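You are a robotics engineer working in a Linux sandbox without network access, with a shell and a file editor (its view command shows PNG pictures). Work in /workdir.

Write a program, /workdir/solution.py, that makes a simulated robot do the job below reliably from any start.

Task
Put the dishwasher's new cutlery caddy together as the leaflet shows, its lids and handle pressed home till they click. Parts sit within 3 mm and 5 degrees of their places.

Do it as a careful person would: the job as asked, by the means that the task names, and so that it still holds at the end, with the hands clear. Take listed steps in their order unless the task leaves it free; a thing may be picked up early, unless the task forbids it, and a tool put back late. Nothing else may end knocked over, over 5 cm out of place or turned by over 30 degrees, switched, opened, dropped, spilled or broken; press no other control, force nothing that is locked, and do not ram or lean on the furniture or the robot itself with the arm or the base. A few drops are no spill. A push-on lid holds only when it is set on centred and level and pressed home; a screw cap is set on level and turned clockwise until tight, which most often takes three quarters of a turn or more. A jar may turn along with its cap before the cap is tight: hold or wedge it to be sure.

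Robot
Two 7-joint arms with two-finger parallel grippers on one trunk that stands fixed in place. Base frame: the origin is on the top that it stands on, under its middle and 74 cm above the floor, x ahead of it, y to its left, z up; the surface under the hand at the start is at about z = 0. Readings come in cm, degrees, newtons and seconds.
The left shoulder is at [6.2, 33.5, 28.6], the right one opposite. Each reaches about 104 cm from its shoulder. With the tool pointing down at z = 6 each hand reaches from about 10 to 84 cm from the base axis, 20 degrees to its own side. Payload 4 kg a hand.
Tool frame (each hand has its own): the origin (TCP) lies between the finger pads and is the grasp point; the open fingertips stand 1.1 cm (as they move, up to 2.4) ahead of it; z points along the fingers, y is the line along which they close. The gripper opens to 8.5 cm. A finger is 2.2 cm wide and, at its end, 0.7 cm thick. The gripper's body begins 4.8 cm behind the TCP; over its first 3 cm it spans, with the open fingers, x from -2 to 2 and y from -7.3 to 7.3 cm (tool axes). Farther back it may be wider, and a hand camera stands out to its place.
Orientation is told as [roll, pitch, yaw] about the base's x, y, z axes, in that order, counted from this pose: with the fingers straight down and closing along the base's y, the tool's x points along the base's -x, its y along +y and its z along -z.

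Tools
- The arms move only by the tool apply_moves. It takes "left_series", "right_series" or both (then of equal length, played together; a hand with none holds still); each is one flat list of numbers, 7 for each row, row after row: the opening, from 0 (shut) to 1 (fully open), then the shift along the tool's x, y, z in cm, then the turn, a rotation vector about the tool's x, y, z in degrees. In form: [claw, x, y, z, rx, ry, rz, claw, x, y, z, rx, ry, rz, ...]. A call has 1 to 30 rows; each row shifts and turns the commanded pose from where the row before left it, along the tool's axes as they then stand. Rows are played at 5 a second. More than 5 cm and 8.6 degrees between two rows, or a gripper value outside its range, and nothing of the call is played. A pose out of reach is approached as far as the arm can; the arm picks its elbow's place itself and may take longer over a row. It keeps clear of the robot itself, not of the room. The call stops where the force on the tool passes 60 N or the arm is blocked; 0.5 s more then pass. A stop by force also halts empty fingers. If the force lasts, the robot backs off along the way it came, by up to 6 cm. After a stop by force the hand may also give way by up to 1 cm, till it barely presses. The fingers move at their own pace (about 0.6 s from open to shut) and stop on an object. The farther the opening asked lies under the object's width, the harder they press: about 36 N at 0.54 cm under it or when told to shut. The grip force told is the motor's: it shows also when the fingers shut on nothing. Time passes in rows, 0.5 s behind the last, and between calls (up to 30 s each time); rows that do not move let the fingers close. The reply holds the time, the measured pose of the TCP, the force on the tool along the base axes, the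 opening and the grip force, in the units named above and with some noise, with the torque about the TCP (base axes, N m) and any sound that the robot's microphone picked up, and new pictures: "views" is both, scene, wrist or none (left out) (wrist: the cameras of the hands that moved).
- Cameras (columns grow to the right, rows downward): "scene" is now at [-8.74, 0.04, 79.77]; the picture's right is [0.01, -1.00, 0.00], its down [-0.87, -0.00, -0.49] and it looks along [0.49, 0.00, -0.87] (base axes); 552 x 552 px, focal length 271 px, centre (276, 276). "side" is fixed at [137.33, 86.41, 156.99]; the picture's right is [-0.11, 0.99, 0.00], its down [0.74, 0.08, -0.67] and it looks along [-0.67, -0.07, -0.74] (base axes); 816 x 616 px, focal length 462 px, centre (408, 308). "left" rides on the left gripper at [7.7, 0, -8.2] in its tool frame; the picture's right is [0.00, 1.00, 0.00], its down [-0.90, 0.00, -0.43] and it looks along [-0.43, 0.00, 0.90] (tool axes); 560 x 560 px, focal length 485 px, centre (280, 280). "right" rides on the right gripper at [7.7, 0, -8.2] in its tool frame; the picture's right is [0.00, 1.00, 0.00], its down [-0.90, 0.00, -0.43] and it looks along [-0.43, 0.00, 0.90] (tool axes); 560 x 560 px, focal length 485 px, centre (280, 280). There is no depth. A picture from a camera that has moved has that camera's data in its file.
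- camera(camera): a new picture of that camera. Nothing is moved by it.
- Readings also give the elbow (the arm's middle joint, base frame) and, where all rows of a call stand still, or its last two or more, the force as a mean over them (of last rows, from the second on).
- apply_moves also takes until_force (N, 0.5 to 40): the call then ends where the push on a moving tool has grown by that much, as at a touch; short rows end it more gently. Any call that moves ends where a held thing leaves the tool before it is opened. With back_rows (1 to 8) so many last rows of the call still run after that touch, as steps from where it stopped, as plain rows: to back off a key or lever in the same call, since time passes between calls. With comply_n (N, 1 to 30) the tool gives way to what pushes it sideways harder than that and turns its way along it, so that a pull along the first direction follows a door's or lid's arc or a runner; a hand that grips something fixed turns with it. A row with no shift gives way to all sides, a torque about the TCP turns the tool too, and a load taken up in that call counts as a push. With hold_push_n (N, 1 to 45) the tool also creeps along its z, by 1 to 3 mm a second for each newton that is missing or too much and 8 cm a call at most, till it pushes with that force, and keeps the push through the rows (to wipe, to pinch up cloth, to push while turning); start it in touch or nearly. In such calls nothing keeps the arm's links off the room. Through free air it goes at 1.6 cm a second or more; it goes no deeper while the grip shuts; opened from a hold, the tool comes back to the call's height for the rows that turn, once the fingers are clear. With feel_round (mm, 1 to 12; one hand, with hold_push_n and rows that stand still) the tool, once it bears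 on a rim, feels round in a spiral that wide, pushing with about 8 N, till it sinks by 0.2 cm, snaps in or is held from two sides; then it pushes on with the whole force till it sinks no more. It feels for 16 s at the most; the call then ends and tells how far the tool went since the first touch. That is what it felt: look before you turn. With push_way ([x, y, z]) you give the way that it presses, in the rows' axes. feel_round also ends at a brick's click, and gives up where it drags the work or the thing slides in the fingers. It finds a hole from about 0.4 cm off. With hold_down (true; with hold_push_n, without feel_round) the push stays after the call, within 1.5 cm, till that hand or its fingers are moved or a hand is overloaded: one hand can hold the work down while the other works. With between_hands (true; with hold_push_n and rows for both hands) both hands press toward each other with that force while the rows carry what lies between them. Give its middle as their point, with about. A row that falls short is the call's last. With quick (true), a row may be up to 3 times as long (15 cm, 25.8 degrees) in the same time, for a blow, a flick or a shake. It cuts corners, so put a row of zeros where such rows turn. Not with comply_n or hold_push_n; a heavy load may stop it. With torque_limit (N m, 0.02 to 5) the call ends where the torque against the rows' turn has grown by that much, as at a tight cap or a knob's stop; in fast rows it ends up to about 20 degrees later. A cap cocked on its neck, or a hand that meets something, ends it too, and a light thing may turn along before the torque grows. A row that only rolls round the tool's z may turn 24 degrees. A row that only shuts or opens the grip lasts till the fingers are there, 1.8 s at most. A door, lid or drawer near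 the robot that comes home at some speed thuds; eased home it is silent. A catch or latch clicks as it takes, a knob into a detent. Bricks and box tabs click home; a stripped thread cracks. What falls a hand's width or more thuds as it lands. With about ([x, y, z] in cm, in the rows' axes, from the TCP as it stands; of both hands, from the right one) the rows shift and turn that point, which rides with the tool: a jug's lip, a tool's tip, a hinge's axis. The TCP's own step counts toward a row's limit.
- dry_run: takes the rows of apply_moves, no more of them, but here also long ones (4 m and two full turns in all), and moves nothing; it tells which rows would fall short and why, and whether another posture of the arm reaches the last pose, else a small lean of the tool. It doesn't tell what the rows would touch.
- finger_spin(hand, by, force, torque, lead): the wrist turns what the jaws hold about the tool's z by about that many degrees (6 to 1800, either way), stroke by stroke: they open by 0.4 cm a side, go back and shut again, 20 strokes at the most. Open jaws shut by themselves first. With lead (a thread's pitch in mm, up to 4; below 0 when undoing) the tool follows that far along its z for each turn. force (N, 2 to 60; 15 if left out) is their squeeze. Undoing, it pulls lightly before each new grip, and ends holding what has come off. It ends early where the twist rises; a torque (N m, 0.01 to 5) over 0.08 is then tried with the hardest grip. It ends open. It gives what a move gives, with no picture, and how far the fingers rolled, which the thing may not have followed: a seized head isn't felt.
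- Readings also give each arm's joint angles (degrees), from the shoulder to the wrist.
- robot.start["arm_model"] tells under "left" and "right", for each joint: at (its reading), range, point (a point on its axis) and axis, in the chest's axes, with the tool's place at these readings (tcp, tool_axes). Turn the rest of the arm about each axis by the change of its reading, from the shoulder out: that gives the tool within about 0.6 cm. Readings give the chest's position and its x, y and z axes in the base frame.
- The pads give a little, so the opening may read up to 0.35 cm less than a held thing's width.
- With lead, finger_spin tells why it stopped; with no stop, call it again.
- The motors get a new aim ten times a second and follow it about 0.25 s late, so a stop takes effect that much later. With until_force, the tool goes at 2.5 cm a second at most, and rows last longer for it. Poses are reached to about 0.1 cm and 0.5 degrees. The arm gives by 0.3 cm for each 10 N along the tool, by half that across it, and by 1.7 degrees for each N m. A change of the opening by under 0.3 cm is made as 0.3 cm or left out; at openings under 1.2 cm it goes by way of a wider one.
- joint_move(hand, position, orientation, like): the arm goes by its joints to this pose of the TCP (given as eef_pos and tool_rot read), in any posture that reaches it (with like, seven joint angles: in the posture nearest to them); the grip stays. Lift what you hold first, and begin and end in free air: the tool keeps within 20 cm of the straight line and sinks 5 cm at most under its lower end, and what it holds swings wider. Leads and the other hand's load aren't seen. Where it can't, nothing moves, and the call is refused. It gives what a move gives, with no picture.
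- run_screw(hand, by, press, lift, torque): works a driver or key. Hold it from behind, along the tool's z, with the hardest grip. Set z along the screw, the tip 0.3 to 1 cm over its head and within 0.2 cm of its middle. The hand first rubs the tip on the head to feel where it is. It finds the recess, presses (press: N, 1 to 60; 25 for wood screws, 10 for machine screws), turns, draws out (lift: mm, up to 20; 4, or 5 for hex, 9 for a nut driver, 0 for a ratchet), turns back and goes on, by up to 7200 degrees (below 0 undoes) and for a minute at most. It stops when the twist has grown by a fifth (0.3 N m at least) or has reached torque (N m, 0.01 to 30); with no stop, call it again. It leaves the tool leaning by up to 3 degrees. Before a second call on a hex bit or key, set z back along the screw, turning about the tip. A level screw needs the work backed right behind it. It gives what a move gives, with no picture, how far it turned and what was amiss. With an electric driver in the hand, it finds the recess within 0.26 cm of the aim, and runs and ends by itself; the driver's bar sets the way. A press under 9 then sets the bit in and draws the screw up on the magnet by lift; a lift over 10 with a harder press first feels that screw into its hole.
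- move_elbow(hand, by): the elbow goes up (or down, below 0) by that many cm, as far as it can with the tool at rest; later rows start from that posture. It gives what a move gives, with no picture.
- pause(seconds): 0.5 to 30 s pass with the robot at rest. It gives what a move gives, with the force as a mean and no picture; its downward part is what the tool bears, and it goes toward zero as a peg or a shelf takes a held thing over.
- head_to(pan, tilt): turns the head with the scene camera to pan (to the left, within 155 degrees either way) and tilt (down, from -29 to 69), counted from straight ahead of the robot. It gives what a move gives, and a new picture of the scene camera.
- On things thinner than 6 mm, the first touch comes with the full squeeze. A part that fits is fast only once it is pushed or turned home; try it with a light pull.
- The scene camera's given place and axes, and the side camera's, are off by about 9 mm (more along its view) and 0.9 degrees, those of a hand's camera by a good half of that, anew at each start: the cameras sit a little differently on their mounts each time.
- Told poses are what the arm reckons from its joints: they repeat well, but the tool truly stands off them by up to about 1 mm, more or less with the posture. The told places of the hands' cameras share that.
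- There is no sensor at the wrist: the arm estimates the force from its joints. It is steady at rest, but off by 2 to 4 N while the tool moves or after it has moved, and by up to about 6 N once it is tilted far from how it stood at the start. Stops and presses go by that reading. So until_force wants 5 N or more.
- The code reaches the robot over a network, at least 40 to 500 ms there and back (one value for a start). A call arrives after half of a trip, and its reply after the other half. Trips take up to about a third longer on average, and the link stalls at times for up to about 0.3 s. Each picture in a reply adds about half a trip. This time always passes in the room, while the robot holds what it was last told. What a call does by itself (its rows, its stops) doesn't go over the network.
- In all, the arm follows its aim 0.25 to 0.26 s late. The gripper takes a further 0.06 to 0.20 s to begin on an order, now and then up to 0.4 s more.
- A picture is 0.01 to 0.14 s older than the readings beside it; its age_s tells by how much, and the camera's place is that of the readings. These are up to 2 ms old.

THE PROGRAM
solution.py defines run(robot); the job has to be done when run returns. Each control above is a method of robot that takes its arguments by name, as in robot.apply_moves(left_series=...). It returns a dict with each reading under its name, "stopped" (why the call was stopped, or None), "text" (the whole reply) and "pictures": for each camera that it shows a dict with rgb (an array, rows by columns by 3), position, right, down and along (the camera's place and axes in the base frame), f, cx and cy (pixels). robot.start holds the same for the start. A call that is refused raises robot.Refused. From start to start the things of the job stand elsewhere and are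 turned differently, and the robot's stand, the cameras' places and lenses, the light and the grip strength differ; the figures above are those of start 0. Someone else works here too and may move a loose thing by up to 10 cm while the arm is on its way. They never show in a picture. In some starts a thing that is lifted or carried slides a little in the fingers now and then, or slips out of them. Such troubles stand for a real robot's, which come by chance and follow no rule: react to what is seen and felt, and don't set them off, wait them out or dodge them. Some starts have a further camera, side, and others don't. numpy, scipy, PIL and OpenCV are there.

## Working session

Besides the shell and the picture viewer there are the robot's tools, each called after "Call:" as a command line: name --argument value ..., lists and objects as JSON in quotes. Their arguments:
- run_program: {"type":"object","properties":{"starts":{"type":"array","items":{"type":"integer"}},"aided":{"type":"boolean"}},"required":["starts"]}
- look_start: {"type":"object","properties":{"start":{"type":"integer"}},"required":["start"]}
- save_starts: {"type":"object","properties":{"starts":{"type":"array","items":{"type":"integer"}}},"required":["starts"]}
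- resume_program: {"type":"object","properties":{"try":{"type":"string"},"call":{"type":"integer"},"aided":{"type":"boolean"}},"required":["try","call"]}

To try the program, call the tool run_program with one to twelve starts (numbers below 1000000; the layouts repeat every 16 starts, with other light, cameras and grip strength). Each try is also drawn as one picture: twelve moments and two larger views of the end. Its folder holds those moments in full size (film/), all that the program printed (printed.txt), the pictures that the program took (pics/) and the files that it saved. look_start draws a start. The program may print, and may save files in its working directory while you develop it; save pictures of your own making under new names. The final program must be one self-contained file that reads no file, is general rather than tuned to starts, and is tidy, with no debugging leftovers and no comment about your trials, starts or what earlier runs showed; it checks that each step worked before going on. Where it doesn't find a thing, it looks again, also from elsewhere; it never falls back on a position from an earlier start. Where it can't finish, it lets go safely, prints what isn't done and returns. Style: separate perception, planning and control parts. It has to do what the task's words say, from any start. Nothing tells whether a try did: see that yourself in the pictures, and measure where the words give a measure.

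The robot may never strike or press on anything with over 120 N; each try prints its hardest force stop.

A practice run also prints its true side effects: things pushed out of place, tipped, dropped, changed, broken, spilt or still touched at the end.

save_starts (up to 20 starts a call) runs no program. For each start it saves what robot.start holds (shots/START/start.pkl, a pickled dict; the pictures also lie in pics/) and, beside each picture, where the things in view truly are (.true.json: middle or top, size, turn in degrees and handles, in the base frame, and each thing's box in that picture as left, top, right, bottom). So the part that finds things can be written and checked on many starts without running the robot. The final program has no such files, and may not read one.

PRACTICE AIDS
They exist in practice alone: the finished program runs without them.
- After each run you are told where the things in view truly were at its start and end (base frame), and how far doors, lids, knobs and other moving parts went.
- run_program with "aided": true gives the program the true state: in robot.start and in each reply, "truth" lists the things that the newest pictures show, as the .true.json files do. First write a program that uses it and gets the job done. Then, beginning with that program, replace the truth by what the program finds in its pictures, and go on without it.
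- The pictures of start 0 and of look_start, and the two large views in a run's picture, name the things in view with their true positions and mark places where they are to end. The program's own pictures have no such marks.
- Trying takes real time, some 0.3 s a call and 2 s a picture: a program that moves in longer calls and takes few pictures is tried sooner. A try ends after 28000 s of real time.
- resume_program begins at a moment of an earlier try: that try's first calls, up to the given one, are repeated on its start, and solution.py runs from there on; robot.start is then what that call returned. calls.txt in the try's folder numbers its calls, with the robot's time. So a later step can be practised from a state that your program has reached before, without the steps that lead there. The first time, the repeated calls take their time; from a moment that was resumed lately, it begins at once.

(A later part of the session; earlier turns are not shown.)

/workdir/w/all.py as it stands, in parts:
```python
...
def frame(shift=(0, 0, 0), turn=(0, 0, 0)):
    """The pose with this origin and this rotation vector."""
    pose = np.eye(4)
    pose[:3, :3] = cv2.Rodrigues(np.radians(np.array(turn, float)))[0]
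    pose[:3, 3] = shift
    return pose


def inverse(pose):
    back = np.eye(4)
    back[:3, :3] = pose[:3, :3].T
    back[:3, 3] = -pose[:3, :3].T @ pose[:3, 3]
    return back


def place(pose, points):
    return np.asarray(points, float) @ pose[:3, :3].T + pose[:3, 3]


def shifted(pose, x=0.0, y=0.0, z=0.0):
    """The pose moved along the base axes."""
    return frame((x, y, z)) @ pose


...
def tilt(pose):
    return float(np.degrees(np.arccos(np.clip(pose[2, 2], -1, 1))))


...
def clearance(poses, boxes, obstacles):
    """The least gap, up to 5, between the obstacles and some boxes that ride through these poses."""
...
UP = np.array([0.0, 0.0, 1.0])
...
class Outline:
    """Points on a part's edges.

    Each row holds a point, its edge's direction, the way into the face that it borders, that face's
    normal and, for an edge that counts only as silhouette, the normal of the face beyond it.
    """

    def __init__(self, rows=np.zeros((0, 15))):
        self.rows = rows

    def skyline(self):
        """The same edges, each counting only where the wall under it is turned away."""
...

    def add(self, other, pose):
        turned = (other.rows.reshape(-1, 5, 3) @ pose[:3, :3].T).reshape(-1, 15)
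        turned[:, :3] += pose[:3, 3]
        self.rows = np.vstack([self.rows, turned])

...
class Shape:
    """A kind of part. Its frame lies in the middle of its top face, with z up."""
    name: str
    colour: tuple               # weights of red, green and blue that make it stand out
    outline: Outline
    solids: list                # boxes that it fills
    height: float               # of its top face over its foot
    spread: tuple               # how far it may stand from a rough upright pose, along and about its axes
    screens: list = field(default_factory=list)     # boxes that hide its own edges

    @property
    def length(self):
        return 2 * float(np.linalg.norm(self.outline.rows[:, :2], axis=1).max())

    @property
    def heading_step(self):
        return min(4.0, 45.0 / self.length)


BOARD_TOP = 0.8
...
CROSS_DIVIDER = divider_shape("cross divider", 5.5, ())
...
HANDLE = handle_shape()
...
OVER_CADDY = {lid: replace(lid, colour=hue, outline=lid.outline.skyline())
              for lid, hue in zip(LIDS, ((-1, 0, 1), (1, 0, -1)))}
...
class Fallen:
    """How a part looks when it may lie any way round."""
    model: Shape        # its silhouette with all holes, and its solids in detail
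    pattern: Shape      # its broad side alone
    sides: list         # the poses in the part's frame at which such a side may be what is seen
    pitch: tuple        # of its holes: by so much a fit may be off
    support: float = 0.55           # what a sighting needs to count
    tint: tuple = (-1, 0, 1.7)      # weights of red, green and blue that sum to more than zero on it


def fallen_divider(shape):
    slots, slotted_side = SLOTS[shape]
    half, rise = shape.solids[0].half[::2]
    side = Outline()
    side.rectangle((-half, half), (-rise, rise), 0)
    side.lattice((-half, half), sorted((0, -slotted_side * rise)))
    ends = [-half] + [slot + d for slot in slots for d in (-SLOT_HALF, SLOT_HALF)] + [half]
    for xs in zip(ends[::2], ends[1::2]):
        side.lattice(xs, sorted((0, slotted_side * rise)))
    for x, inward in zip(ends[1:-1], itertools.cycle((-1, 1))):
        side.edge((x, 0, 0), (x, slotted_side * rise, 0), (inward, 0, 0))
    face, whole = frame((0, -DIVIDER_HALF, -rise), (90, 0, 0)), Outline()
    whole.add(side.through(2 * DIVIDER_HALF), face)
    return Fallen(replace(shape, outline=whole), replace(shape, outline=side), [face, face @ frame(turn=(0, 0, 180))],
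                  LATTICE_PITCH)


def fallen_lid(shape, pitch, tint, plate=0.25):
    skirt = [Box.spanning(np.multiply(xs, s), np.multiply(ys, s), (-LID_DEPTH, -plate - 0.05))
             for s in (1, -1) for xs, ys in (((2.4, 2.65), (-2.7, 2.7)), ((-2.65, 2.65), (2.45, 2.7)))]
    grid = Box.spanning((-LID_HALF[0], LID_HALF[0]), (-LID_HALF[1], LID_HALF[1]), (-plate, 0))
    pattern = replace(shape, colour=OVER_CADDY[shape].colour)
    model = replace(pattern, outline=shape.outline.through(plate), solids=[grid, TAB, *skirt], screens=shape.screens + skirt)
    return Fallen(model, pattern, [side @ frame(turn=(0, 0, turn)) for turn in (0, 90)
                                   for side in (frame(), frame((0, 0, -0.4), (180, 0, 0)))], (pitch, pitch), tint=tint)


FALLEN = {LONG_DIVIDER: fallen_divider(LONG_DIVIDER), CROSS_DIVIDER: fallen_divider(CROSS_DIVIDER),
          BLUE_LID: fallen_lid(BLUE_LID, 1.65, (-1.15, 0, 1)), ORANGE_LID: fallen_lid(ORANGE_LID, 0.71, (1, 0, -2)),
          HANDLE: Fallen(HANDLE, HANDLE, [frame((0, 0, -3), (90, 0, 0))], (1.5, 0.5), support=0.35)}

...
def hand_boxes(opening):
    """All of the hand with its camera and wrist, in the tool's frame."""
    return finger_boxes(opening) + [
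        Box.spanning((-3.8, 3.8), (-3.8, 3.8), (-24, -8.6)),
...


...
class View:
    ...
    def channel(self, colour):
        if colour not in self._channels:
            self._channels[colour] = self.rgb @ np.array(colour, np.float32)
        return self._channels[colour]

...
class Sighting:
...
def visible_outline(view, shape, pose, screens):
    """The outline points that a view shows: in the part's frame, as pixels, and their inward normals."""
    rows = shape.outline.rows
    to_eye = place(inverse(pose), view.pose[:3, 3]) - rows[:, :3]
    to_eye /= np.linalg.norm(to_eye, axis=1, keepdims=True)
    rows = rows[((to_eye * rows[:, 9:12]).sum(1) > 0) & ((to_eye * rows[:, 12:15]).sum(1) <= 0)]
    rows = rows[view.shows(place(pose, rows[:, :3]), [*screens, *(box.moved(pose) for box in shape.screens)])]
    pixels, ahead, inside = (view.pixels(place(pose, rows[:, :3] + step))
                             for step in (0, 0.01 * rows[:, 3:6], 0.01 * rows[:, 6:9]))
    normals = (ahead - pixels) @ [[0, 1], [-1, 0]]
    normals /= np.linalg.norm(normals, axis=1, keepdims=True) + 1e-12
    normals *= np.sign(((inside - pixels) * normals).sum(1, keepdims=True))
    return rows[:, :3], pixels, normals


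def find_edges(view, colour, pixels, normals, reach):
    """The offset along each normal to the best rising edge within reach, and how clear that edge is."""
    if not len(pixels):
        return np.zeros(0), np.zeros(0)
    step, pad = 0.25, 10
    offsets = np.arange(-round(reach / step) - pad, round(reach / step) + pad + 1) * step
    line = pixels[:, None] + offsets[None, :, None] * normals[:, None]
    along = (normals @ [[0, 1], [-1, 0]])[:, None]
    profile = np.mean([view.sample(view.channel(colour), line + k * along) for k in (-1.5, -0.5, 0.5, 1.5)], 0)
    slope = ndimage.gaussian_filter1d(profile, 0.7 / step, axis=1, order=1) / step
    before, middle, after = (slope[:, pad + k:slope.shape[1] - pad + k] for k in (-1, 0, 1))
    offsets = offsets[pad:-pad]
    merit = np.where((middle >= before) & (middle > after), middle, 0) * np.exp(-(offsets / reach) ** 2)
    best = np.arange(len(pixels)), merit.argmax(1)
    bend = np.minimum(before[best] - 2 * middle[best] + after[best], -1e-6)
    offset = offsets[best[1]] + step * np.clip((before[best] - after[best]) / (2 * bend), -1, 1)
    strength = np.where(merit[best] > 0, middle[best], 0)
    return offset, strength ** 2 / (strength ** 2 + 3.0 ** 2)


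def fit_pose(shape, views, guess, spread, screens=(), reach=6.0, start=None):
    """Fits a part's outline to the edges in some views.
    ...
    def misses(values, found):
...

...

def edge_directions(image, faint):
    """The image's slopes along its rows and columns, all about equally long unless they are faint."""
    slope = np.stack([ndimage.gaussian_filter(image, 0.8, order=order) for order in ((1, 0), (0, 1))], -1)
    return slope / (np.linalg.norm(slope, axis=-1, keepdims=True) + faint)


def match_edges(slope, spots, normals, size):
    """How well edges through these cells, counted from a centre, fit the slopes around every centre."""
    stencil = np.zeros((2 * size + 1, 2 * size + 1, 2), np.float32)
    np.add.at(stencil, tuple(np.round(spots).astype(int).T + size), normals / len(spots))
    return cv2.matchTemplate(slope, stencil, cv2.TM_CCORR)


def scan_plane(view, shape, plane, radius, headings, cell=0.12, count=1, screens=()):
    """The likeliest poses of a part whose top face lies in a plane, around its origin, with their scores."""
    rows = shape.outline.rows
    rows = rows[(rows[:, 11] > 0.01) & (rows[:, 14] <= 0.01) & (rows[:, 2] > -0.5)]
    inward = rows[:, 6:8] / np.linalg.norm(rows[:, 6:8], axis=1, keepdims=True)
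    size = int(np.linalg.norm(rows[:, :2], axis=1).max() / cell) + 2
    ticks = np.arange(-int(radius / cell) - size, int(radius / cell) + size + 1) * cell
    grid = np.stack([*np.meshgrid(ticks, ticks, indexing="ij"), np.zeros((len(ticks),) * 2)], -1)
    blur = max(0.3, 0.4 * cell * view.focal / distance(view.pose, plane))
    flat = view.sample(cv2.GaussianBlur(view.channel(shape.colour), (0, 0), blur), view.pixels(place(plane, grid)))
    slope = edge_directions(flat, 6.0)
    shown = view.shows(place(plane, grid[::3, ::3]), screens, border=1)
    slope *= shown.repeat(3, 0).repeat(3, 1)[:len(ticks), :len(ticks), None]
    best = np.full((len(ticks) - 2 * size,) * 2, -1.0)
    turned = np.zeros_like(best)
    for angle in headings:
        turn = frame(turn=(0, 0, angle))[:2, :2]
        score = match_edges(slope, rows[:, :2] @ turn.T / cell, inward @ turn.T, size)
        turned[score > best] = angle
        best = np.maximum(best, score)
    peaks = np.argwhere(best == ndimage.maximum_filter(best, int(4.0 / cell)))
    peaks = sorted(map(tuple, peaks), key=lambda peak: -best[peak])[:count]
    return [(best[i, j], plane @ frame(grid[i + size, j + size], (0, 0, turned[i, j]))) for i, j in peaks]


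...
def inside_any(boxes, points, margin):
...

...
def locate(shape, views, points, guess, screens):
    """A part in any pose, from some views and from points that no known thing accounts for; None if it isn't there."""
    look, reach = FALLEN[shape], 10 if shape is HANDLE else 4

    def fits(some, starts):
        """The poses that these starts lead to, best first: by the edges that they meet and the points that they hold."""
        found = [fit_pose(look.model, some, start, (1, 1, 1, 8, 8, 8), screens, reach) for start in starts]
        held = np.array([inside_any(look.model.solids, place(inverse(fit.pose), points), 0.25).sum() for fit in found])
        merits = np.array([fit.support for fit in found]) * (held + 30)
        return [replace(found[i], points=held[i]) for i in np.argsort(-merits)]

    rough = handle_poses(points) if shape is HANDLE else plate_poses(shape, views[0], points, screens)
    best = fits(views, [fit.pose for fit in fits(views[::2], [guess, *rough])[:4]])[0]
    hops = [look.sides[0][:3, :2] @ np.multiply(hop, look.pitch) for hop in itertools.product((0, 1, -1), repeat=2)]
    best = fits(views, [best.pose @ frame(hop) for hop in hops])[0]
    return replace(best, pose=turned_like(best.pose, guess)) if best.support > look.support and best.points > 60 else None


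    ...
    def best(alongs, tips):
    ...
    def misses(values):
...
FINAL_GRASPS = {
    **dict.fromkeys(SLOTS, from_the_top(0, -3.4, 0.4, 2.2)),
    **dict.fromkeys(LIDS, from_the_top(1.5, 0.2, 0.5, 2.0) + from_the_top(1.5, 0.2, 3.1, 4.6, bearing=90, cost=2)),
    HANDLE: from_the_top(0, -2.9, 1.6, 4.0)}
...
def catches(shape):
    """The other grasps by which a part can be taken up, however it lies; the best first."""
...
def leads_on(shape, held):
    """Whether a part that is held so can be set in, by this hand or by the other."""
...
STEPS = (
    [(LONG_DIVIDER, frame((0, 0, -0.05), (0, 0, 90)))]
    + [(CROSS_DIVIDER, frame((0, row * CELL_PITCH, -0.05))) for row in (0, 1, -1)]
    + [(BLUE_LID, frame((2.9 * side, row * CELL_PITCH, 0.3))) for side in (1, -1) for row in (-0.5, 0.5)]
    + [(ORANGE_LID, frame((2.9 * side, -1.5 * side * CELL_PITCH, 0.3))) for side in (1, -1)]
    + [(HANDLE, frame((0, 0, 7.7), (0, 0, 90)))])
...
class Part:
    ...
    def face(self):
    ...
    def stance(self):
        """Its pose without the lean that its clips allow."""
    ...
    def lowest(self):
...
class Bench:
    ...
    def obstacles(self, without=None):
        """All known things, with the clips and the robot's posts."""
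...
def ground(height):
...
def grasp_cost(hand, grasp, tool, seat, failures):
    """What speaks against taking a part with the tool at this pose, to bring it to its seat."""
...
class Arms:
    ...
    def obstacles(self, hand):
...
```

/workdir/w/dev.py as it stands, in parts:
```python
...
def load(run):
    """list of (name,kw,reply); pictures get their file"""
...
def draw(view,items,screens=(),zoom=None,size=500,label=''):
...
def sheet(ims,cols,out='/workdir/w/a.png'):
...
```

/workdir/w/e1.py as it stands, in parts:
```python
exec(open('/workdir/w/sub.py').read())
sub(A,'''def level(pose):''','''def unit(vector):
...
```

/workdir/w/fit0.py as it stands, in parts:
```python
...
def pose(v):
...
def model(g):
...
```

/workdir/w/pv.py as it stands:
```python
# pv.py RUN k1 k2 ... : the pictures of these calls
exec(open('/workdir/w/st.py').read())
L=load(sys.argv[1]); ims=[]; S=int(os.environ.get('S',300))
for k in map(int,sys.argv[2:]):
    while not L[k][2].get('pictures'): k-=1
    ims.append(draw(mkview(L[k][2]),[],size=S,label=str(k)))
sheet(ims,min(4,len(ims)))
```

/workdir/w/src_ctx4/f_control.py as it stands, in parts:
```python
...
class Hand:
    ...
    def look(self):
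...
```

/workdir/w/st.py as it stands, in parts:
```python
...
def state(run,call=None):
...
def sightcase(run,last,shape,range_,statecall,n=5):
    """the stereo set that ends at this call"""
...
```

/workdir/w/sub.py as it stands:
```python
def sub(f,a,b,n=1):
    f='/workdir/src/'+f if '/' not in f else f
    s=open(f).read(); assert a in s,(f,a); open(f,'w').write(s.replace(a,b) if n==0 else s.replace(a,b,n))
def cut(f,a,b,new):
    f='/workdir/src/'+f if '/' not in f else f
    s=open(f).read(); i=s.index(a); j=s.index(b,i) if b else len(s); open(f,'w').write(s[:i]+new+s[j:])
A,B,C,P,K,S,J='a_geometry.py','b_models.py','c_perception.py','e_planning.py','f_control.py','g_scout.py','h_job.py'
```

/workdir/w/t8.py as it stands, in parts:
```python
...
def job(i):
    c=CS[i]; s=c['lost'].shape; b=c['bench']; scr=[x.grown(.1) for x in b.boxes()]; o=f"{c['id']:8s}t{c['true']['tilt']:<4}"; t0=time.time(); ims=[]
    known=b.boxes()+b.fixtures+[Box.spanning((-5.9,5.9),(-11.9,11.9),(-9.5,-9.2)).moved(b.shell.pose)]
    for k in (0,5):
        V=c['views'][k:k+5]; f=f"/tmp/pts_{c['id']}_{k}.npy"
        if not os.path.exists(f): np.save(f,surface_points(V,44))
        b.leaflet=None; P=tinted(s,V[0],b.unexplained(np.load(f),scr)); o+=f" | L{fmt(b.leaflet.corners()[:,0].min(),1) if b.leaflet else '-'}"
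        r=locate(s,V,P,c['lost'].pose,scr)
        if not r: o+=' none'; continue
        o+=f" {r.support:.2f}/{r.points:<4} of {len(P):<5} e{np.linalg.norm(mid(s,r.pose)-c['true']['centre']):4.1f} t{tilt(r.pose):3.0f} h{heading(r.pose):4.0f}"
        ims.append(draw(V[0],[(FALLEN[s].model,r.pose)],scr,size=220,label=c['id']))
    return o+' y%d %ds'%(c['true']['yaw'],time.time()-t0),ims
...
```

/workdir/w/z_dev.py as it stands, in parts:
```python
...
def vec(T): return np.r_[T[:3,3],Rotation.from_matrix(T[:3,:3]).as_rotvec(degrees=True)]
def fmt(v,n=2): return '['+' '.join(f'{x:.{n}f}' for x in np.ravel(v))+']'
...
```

View /workdir/w/a.png

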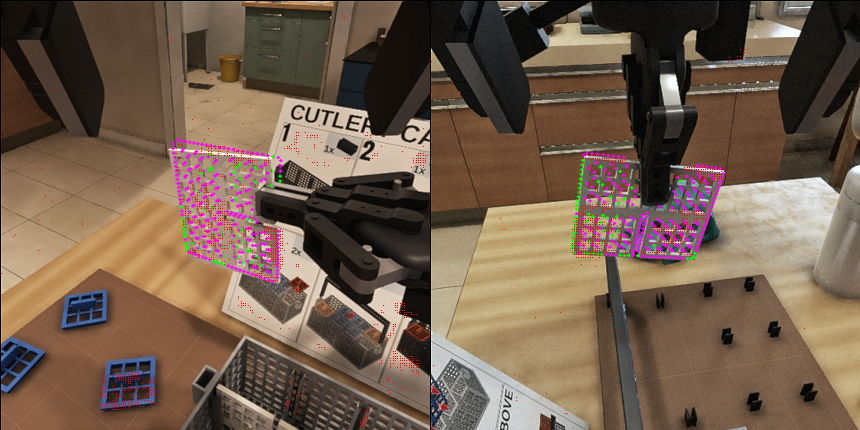

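```bash
cd /workdir; export OMP_NUM_THREADS=1 OPENBLAS_NUM_THREADS=1; python3 - <<'E'
exec(open('w/sub.py').read()); D='d_grasps.py'
cut(B,'''    Each row holds a point''','''    def add(self''','''    Each row holds a point, its edge's direction, the way into the face that it borders and that face's normal.
    Then come, for an edge that counts only as silhouette, the normal of the face beyond it and, for the edge of a
    hole, the hole's axis.
    """

    def __init__(self, rows=np.zeros((0, 18))):
        self.rows = rows

    def skyline(self):
        """The same edges of a top face, each counting only where the wall under it is turned away."""
        point, direction, inward, normal, _, axis = np.hsplit(self.rows, 6)
        return Outline(np.hstack([point, direction, inward, normal, -inward, axis]))

    def through(self, thickness):
        """The edges, as seen from any side, of a plate that has this outline on its top."""
        point, direction, inward, normal, _, axis = np.hsplit(self.rows, 6)
        plate = Outline(np.vstack([self.rows, np.hstack([point, direction, -normal, -inward, normal, axis])]))
        plate.add(plate, frame((0, 0, -thickness)) @ np.diag([1, 1, -1, 1]))
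        return plate

    def squeezed(self, share):
        """The same edges on a part that a grip has squeezed along its x."""
        return Outline(self.rows * np.r_[share, np.ones(17)])

    def edge(self, start, end, inward, normal=UP, beyond=(0, 0, 0), spacing=0.4, hole=False):
        start, end = np.array(start, float), np.array(end, float)
        length = np.linalg.norm(end - start)
        count = max(1, round(length / spacing))
        points = start + np.outer((np.arange(count) + 0.5) / count, end - start)
        rest = np.concatenate([(end - start) / length, inward, normal, beyond, hole * UP])
        self.rows = np.vstack([self.rows, np.hstack([points, np.tile(rest, (count, 1))])])

    def rectangle(self, xs, ys, z, spacing=0.4, hole=False):
        """Adds the border of a level face, or of a hole in one."""
        for end, way in ((0, 1), (1, -1)):
            way = -way if hole else way
            self.edge((xs[end], ys[0], z), (xs[end], ys[1], z), (way, 0, 0), spacing=spacing, hole=hole)
            self.edge((xs[0], ys[end], z), (xs[1], ys[end], z), (0, way, 0), spacing=spacing, hole=hole)

''')
sub(B,"reshape(-1, 5, 3) @ pose[:3, :3].T).reshape(-1, 15)","reshape(-1, 6, 3) @ pose[:3, :3].T).reshape(-1, 18)")
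sub(B,"(x, slotted_side * rise, 0), (inward, 0, 0))","(x, slotted_side * rise, 0), (inward, 0, 0), hole=True)")
sub(B,"    colour: tuple               # weights of red, green and blue that make it stand out","    colour: tuple               # weights of red, green and blue that make it stand out; none if any contrast counts")
sub(B,"Fallen(replace(shape, outline=whole), replace(shape, outline=side),","Fallen(replace(shape, colour=(), outline=whole), replace(shape, colour=(), outline=side),")
sub(B,"replace(shape, colour=OVER_CADDY[shape].colour)","replace(shape, colour=())")
sub(B,"Fallen(HANDLE, HANDLE, [","Fallen(replace(HANDLE, colour=()), HANDLE, [")
sub(C,'''        if colour not in self._channels:
            self._channels[colour] = self.rgb @ np.array(colour, np.float32)
''','''        """The picture with its colours weighted so or, without weights, with all three of them."""
        if colour not in self._channels:
            self._channels[colour] = self.rgb @ np.array(colour, np.float32) if colour else 20 * np.log(self.rgb + 25)
''')
sub(C,'''    rows = rows[((to_eye * rows[:, 9:12]).sum(1) > 0) & ((to_eye * rows[:, 12:15]).sum(1) <= 0)]
''','''    facing, beyond, into_hole = (rows[:, 9:].reshape(-1, 3, 3) * to_eye[:, None]).sum(2).T
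    rows = rows[(facing > 0) & (beyond <= 0) & (np.abs(into_hole) >= 0.45 * np.linalg.norm(rows[:, 15:], axis=1))]
''')
sub(C,'''the best rising edge within reach''','''the best edge within reach at which a colour rises''')
sub(C,'''order=1) / step
''','''order=1) / step
    if not colour:
        slope = 2 * np.linalg.norm(slope, axis=2)
''')
cut(C,"def edge_directions","def match_edges",'''def doubled(directions):
    """Directions in a plane with their angles doubled, so that opposite ones become the same."""
    first, second = np.moveaxis(directions, -1, 0)
    return np.stack([first ** 2 - second ** 2, 2 * first * second], -1)


def edge_directions(image, faint=6.0):
    """An image's slopes along its rows and columns, all about equally long unless faint; doubled if it has colours."""
    slope = np.stack([ndimage.gaussian_filter(image, 0.8, order=order, axes=(0, 1)) for order in ((1, 0), (0, 1))], -1)
    if image.ndim == 3:
        slope, faint = doubled(slope).sum(2), faint / 2
    return slope / (np.linalg.norm(slope, axis=-1, keepdims=True) + faint)


''')
sub(C,"edge_directions(flat, 6.0)","edge_directions(flat)")
sub(C,"        score = match_edges(slope, rows[:, :2] @ turn.T / cell, inward @ turn.T, size)","        normals = inward @ turn.T if shape.colour else doubled(inward @ turn.T)\n        score = match_edges(slope, rows[:, :2] @ turn.T / cell, normals, size)")
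sub('w/t8.py',"        r=locate","        FALLEN[s].support=0; r=locate")
E
python3 -c "import scipy;print(scipy.__version__)"
cat > w/t11.py <<'E'
exec(open('/workdir/w/st.py').read())
ims=[]
for run,k,sc in (('024_start15',180,180),('024_start5',219,219)):
    V,P0,P,scr,T,hands,b,L=sightcase(run,k,CROSS_DIVIDER,30,sc); h=[h for h in hands if h.load][0]; g=T@h.load.pose
    FALLEN[CROSS_DIVIDER].support=0; r=locate(CROSS_DIVIDER,V,P,g,scr)
    print([(t['centre'],t['tilt']) for t in L[k][2]['truth'] if 'cross' in t['name'] and t['centre'][2]>12],'%.2f'%r.support,r.points,fmt(place(r.pose,(0,0,-4.55))),tilt(r.pose))
    ims.append(draw(V[0],[(FALLEN[CROSS_DIVIDER].model,r.pose)],scr,size=430))
sheet(ims,2,'/workdir/w/b.png')
E
python3 w/t11.py; time python3 w/t8.py
```

```text
1.16.1
[([42.0, 14.4, 23.5], 99)] 0.57 471 [42.01 14.40 23.45] 98.59658831820819
[([42.4, -18.0, 28.3], 12)] 0.75 651 [42.44 -17.99 28.25] 11.75576359475117
10:long t90   | L[50.0] 0.76/2752 of 3160  e 0.1 t 90 h -88 | L[50.1] 0.71/2004 of 2233  e 0.2 t 89 h -88 y92 19s
10:hand t147  | L[50.4] 0.75/442  of 2610  e17.2 t 40 h -90 | L[50.3] 0.80/716  of 4337  e16.4 t 34 h -90 y-90 37s
10:oran t146  | L[49.1] 0.65/279  of 1748  e 0.2 t145 h 101 | L[50.4] 0.56/109  of 1921  e 1.3 t 39 h 100 y3 6s
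11:cros t111  | L[49.2] 0.84/1262 of 1421  e 0.1 t111 h  14 | L- 0.85/543  of 3078  e 0.1 t111 h  14 y94 8s
11:blue t0    | L- 0.78/347  of 409   e 0.1 t  0 h   2 | L[49.5] 0.70/452  of 462   e 0.2 t  1 h   2 y-88 6s
11:oran t152  | L[47.5] 0.69/348  of 2564  e 0.2 t152 h -41 | L[49.3] 0.68/544  of 1582  e 0.2 t152 h -41 y-131 7s
11:hand t0    | L[48.9] 0.57/806  of 2849  e 0.4 t  1 h  73 | L[49.4] 0.69/812  of 1986  e 0.2 t  3 h  73 y73 30s
12:long t32   | L[49.3] 0.46/160  of 664   e 8.1 t  2 h  90 | L[48.6] 0.74/948  of 1571  e 0.1 t 32 h  90 y-90 14s
12:hand t0    | L[48.8] 0.79/981  of 1833  e 0.1 t  1 h -89 | L[49.5] 0.67/350  of 1677  e 0.2 t  3 h -89 y-89 38s
13:cros t90   | L[49.1] 0.88/1638 of 1895  e 0.2 t 90 h   1 | L[49.2] 0.75/1038 of 1289  e 0.2 t 90 h   1 y0 7s
14:cros t65   | L[49.8] 0.79/1451 of 2843  e 0.1 t 64 h   0 | L[50.2] 0.78/808  of 2676  e 0.2 t 65 h   1 y-87 9s
14:oran t14   | L[50.3] 0.88/737  of 767   e 0.1 t 14 h  28 | L[50.4] 0.70/530  of 548   e 0.1 t 14 h  28 y-61 7s
14:hand t0    | L[50.0] 0.66/801  of 3113  e 1.0 t  9 h -90 | L[49.8] 0.65/759  of 3544  e 0.2 t  0 h -90 y-90 30s
15:cros t75   | L- 0.75/531  of 2585  e 0.1 t 75 h  29 | L[47.4] 0.80/512  of 892   e 0.0 t 75 h  29 y112 8s
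15:blue t152  | L[47.2] 0.66/201  of 304   e 0.1 t144 h  14 | L[47.9] 0.69/383  of 390   e 0.2 t153 h  14 y-76 6s
15:hand t0    | L[47.3] 0.78/626  of 1023  e 0.0 t  1 h -91 | L[47.3] 0.90/658  of 1608  e 0.1 t  0 h -91 y-91 33s
16:long t90   | L[49.2] 0.80/2938 of 3222  e 0.1 t 89 h  93 | L[49.4] 0.71/1801 of 2461  e 0.1 t 90 h  93 y-87 18s
16:hand t72   | L[49.2] 0.86/910  of 4109  e 0.2 t 71 h -90 | L[49.4] 0.82/815  of 4293  e18.9 t 42 h -87 y-90 32s
real	3m3.388s
user	5m23.972s
sys	0m2.350s
```

```bash
cd /workdir; export OMP_NUM_THREADS=1 OPENBLAS_NUM_THREADS=1; python3 - <<'E'
exec(open('w/sub.py').read())
cut(C,"    def fits(some, starts):","    rough = handle","""    def score(fit):
        \"\"\"How many of the points a pose holds, less those that it narrowly misses.\"\"\"
        held, near = (inside_any(look.model.solids, place(inverse(fit.pose), points), gap).sum() for gap in (0.3, 1.2))
        return replace(fit, points=max(0, 2 * held - near))

    def fits(some, starts):
        found = [score(fit_pose(look.model, some, start, (1, 1, 1, 8, 8, 8), screens, reach)) for start in starts]
        return sorted(found, key=lambda fit: -fit.support * (fit.points + 30))

""")
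sub(C,"best.support > look.support and best.points > 60","best.support > 0.5 and best.points > 50")
sub(B,"    support: float = 0.55           # what a sighting needs to count\n","")
sub(B,", support=0.35)",")")
E
cat >> w/st.py <<'E'
def why(hands,b,part,seat):
    import collections; n=collections.Counter(); obstacles,floor=b.obstacles(without=part),ground(min(BOARD_TOP,part.lowest()+.1)); best=[]
    for g in FINAL_GRASPS[part.shape]+([] if part.upright else catches(part.shape)):
        tool=part.stance()@g.entry
        if tool[2,2]>=-.5: n['steep']+=1; continue
        if min(grasp_cost(h,g,tool,seat,[]) for h in hands)==np.inf: n['strain']+=1; continue
        bx=hand_boxes(g.opening)
        if clearance([tool],bx,[floor])<=-.25: n['floor']+=1; continue
        c=clearance([shifted(tool,z=z) for z in range(0,15,2)] if part.upright else part.pose@np.array(g.approach),bx,obstacles); best.append((c,g))
        n['ok' if c>.25 else 'obst']+=1
    print(dict(n))
    for c,g in sorted(best,key=lambda e:-e[0])[:6]: print('  %.2f'%c,fmt(g.pose[:3,3],1),fmt(g.pose[:3,2],1),'w%.1f d%.1f sk%d'%(g.width,g.depth,g.skew),'cost %.1f'%g.cost,leads_on(part.shape,g))
E
python3 - <<'E'
exec(open('/workdir/w/st.py').read())
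L,hands,b,st=state('024_start5',123); p=[p for p in b.loose if not p.upright][0]; print(fmt(vec(inverse(b.shell.pose)@p.face())))
why(hands,b,p,b.shell.pose@STEPS[2][1])
for k in range(123,128): print(k,L[k][0],[ (a,str(v)[:100]) for a,v in L[k][2].items() if 'short' in a or a=='refused'])
E
w/seg.sh 024_start3 66 100 | head -12;  w/seg.sh 024_start3 771 826 | head -30
```

```text
[-0.09 2.36 0.28 0.07 0.15 1.33]
{'steep': 1105, 'obst': 115, 'strain': 73}
  0.01 [2.2 0.0 -10.1] [0.0 0.0 1.0] w0.4 d1.4 sk-44 cost 6.5 True
  -0.06 [3.3 -1.6 -8.3] [0.0 1.0 -0.0] w5.9 d0.3 sk0 cost 4.0 True
  -0.06 [3.3 -1.6 -8.3] [0.0 1.0 -0.0] w5.9 d0.3 sk0 cost 4.0 True
  -0.06 [-3.3 -1.6 -8.3] [0.0 1.0 -0.0] w5.9 d0.3 sk0 cost 4.0 True
  -0.06 [-3.3 -1.6 -8.3] [0.0 1.0 -0.0] w5.9 d0.3 sk0 cost 4.0 True
  -0.16 [-6.5 0.0 -1.1] [1.0 0.0 0.0] w0.4 d1.4 sk44 cost 6.7 True
123 apply_moves []
124 dry_run []
125 apply_moves []
126 dry_run []
127 apply_moves []
#66 fit[take] cross 0.85/236 d[-0.03 0 -0.02 -0.09 -0.12 -0.03] at[26.56 -29.17 9.87]
#66 fit[take] cross 0.83/118 d[-0.01 0 -0.01 0 0 0] at[26.56 -29.17 9.87]
#68 push([0 0 -4.40],8) free r [26.76 -29.18 8.94] rot[-0.1 -12.2 -179.9] F[-1.0 -1.1 2.9] o=2.16
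#68 centre err[0 0] rot[0.1 -0.2 -0.1] r [26.76 -29.18 8.94] rot[-0.1 -12.2 -179.9] F[-1.0 -1.1 2.9] o=2.16
#69 opening(0.0) r [26.73 -29.31 8.98] rot[0.5 -11.7 179.9] F[1.0 -3.6 2.1] o=0.39
#70 lift(4.0) r [26.69 -29.20 13.00] rot[0.0 -11.8 -180.0] F[-0.6 0.5 -2.5] o=0.39 | true [26.4 -29.2 9.4] yaw -90.0 tilt 0 rel [0.45 0 3.58]
>> STRESS drop at row 9 of 10 [36 -10 21]
Trouble: the cross slipped out of the fingers
-- review # 73
#74 lift(4.6) r [36.15 -10 26.09] rot[-0.2 -11.6 -179.8] F[0.3 -0.7 -0.9] o=0.0
#76 refine shell 0.93/410 at[36.02 -9.93 10.25] h0.0 t0.0
#76 fit[seated] cross 0.34/118 d[0.04 0.06 -0.03 0.24 0.03 1.76] at[36.06 -9.86 10.17]
#771 refine shell 0.94/384 at[36.02 -10.02 10.21] h-0.4 t0.0
#771 fit[seated] blue lid 0.96/172 d[-0.03 0 -0.06 0.05 0 0.17] at[33.08 -12.95 10.45]
== blue lid [-2.90 2.95 0.30] # 771 t 1560.5 real 1932
-- work # 771
#780 refine blue lid 0.97/204 at[17.09 30.78 1.25] h84.1 t8.7
#780 take right grasp[0.0 -0.4 2.6] z[-0.0 0.2 -1.0] w3.1 d1.3 sk0.0 FINAL at[17 31 4] dir[-0.1 -0.0 -1.0]
#781 fit[take] blue lid 0.50/408 d[0 0 0 0 -0.01 -0.01] at[17.09 30.78 1.25]
#781 fit[take] blue lid 0.02/204 d[0 0 0 0 0 0] at[17.09 30.78 1.25]
#782 opening(4.6) r [16.83 30.73 7.90] rot[1.0 -3.6 174.3] F[0.9 -0.5 1.5] o=4.59
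Trouble: the blue lid has moved
-- review # 783
!! 784 1585.5 None {'right hand out of reach approached as far as the arm can': 'row 3 (row 3: the arm would meet the other arm; short by 0.6 cm and 0.0 degrees)'}
#784 lift(10.9) r [16.89 30.63 18.60] rot[0.9 -3.6 174.3] F[0.8 -0.8 -1.0] o=4.59
Trouble: the right hand has no free way to its goal
-- review # 824
!! 825 1595.3 None {'right hand out of reach approached as far as the arm can': 'row 1 (row 1: the arm would meet the other arm; short by 1.5 cm and 0.0 degrees)'}
#825 lift(7.4) r [16.91 30.63 18.58] rot[1.0 -3.6 174.3] F[0.8 -0.8 -0.9] o=8.52
Trouble: the right hand has no free way to its goal
```

```bash
cd /workdir; wc -l src/*; cat build.sh; ls w | head -100
```

```text
  165 src/a_geometry.py
  268 src/b_models.py
  379 src/c_perception.py
  128 src/d_grasps.py
  286 src/e_planning.py
  227 src/f_control.py
  179 src/g_scout.py
  356 src/h_job.py
 1988 total
#!/bin/sh
# build.sh final | dev | exp FILE
cd /workdir
case $1 in
 final) cat src/*.py > solution.py;;
 dev) cat src/*.py w/z_dev.py w/z_trace.py > solution.py;;
 exp) cat src/*.py w/z_dev.py $2 > solution.py;;
esac
python3 -m py_compile solution.py && wc -l solution.py
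a.png
all.py
b.png
cases.py
crop.py
dev.py
e1.py
ev.py
fit0.py
l1.py
lib0.py
lib1.py
logm.py
m1.py
m2.py
m3.py
mkx.sh
mont.py
mounts1.pkl
pv.py
rect.py
rs.sh
seg.sh
src_ctx3
src_ctx4
src_ctx5
st.py
stereo.py
stress.sh
sub.py
sum.py
t1.py
t10.py
t11.py
t2.py
t3.py
t4.py
t5.py
t6.py
t7.py
t8.pkl
t8.py
t9.py
tr.sh
x_a.py
x_b.py
x_c.py
x_tmp.py
z_dev.py
z_stress.py
z_trace.py
```

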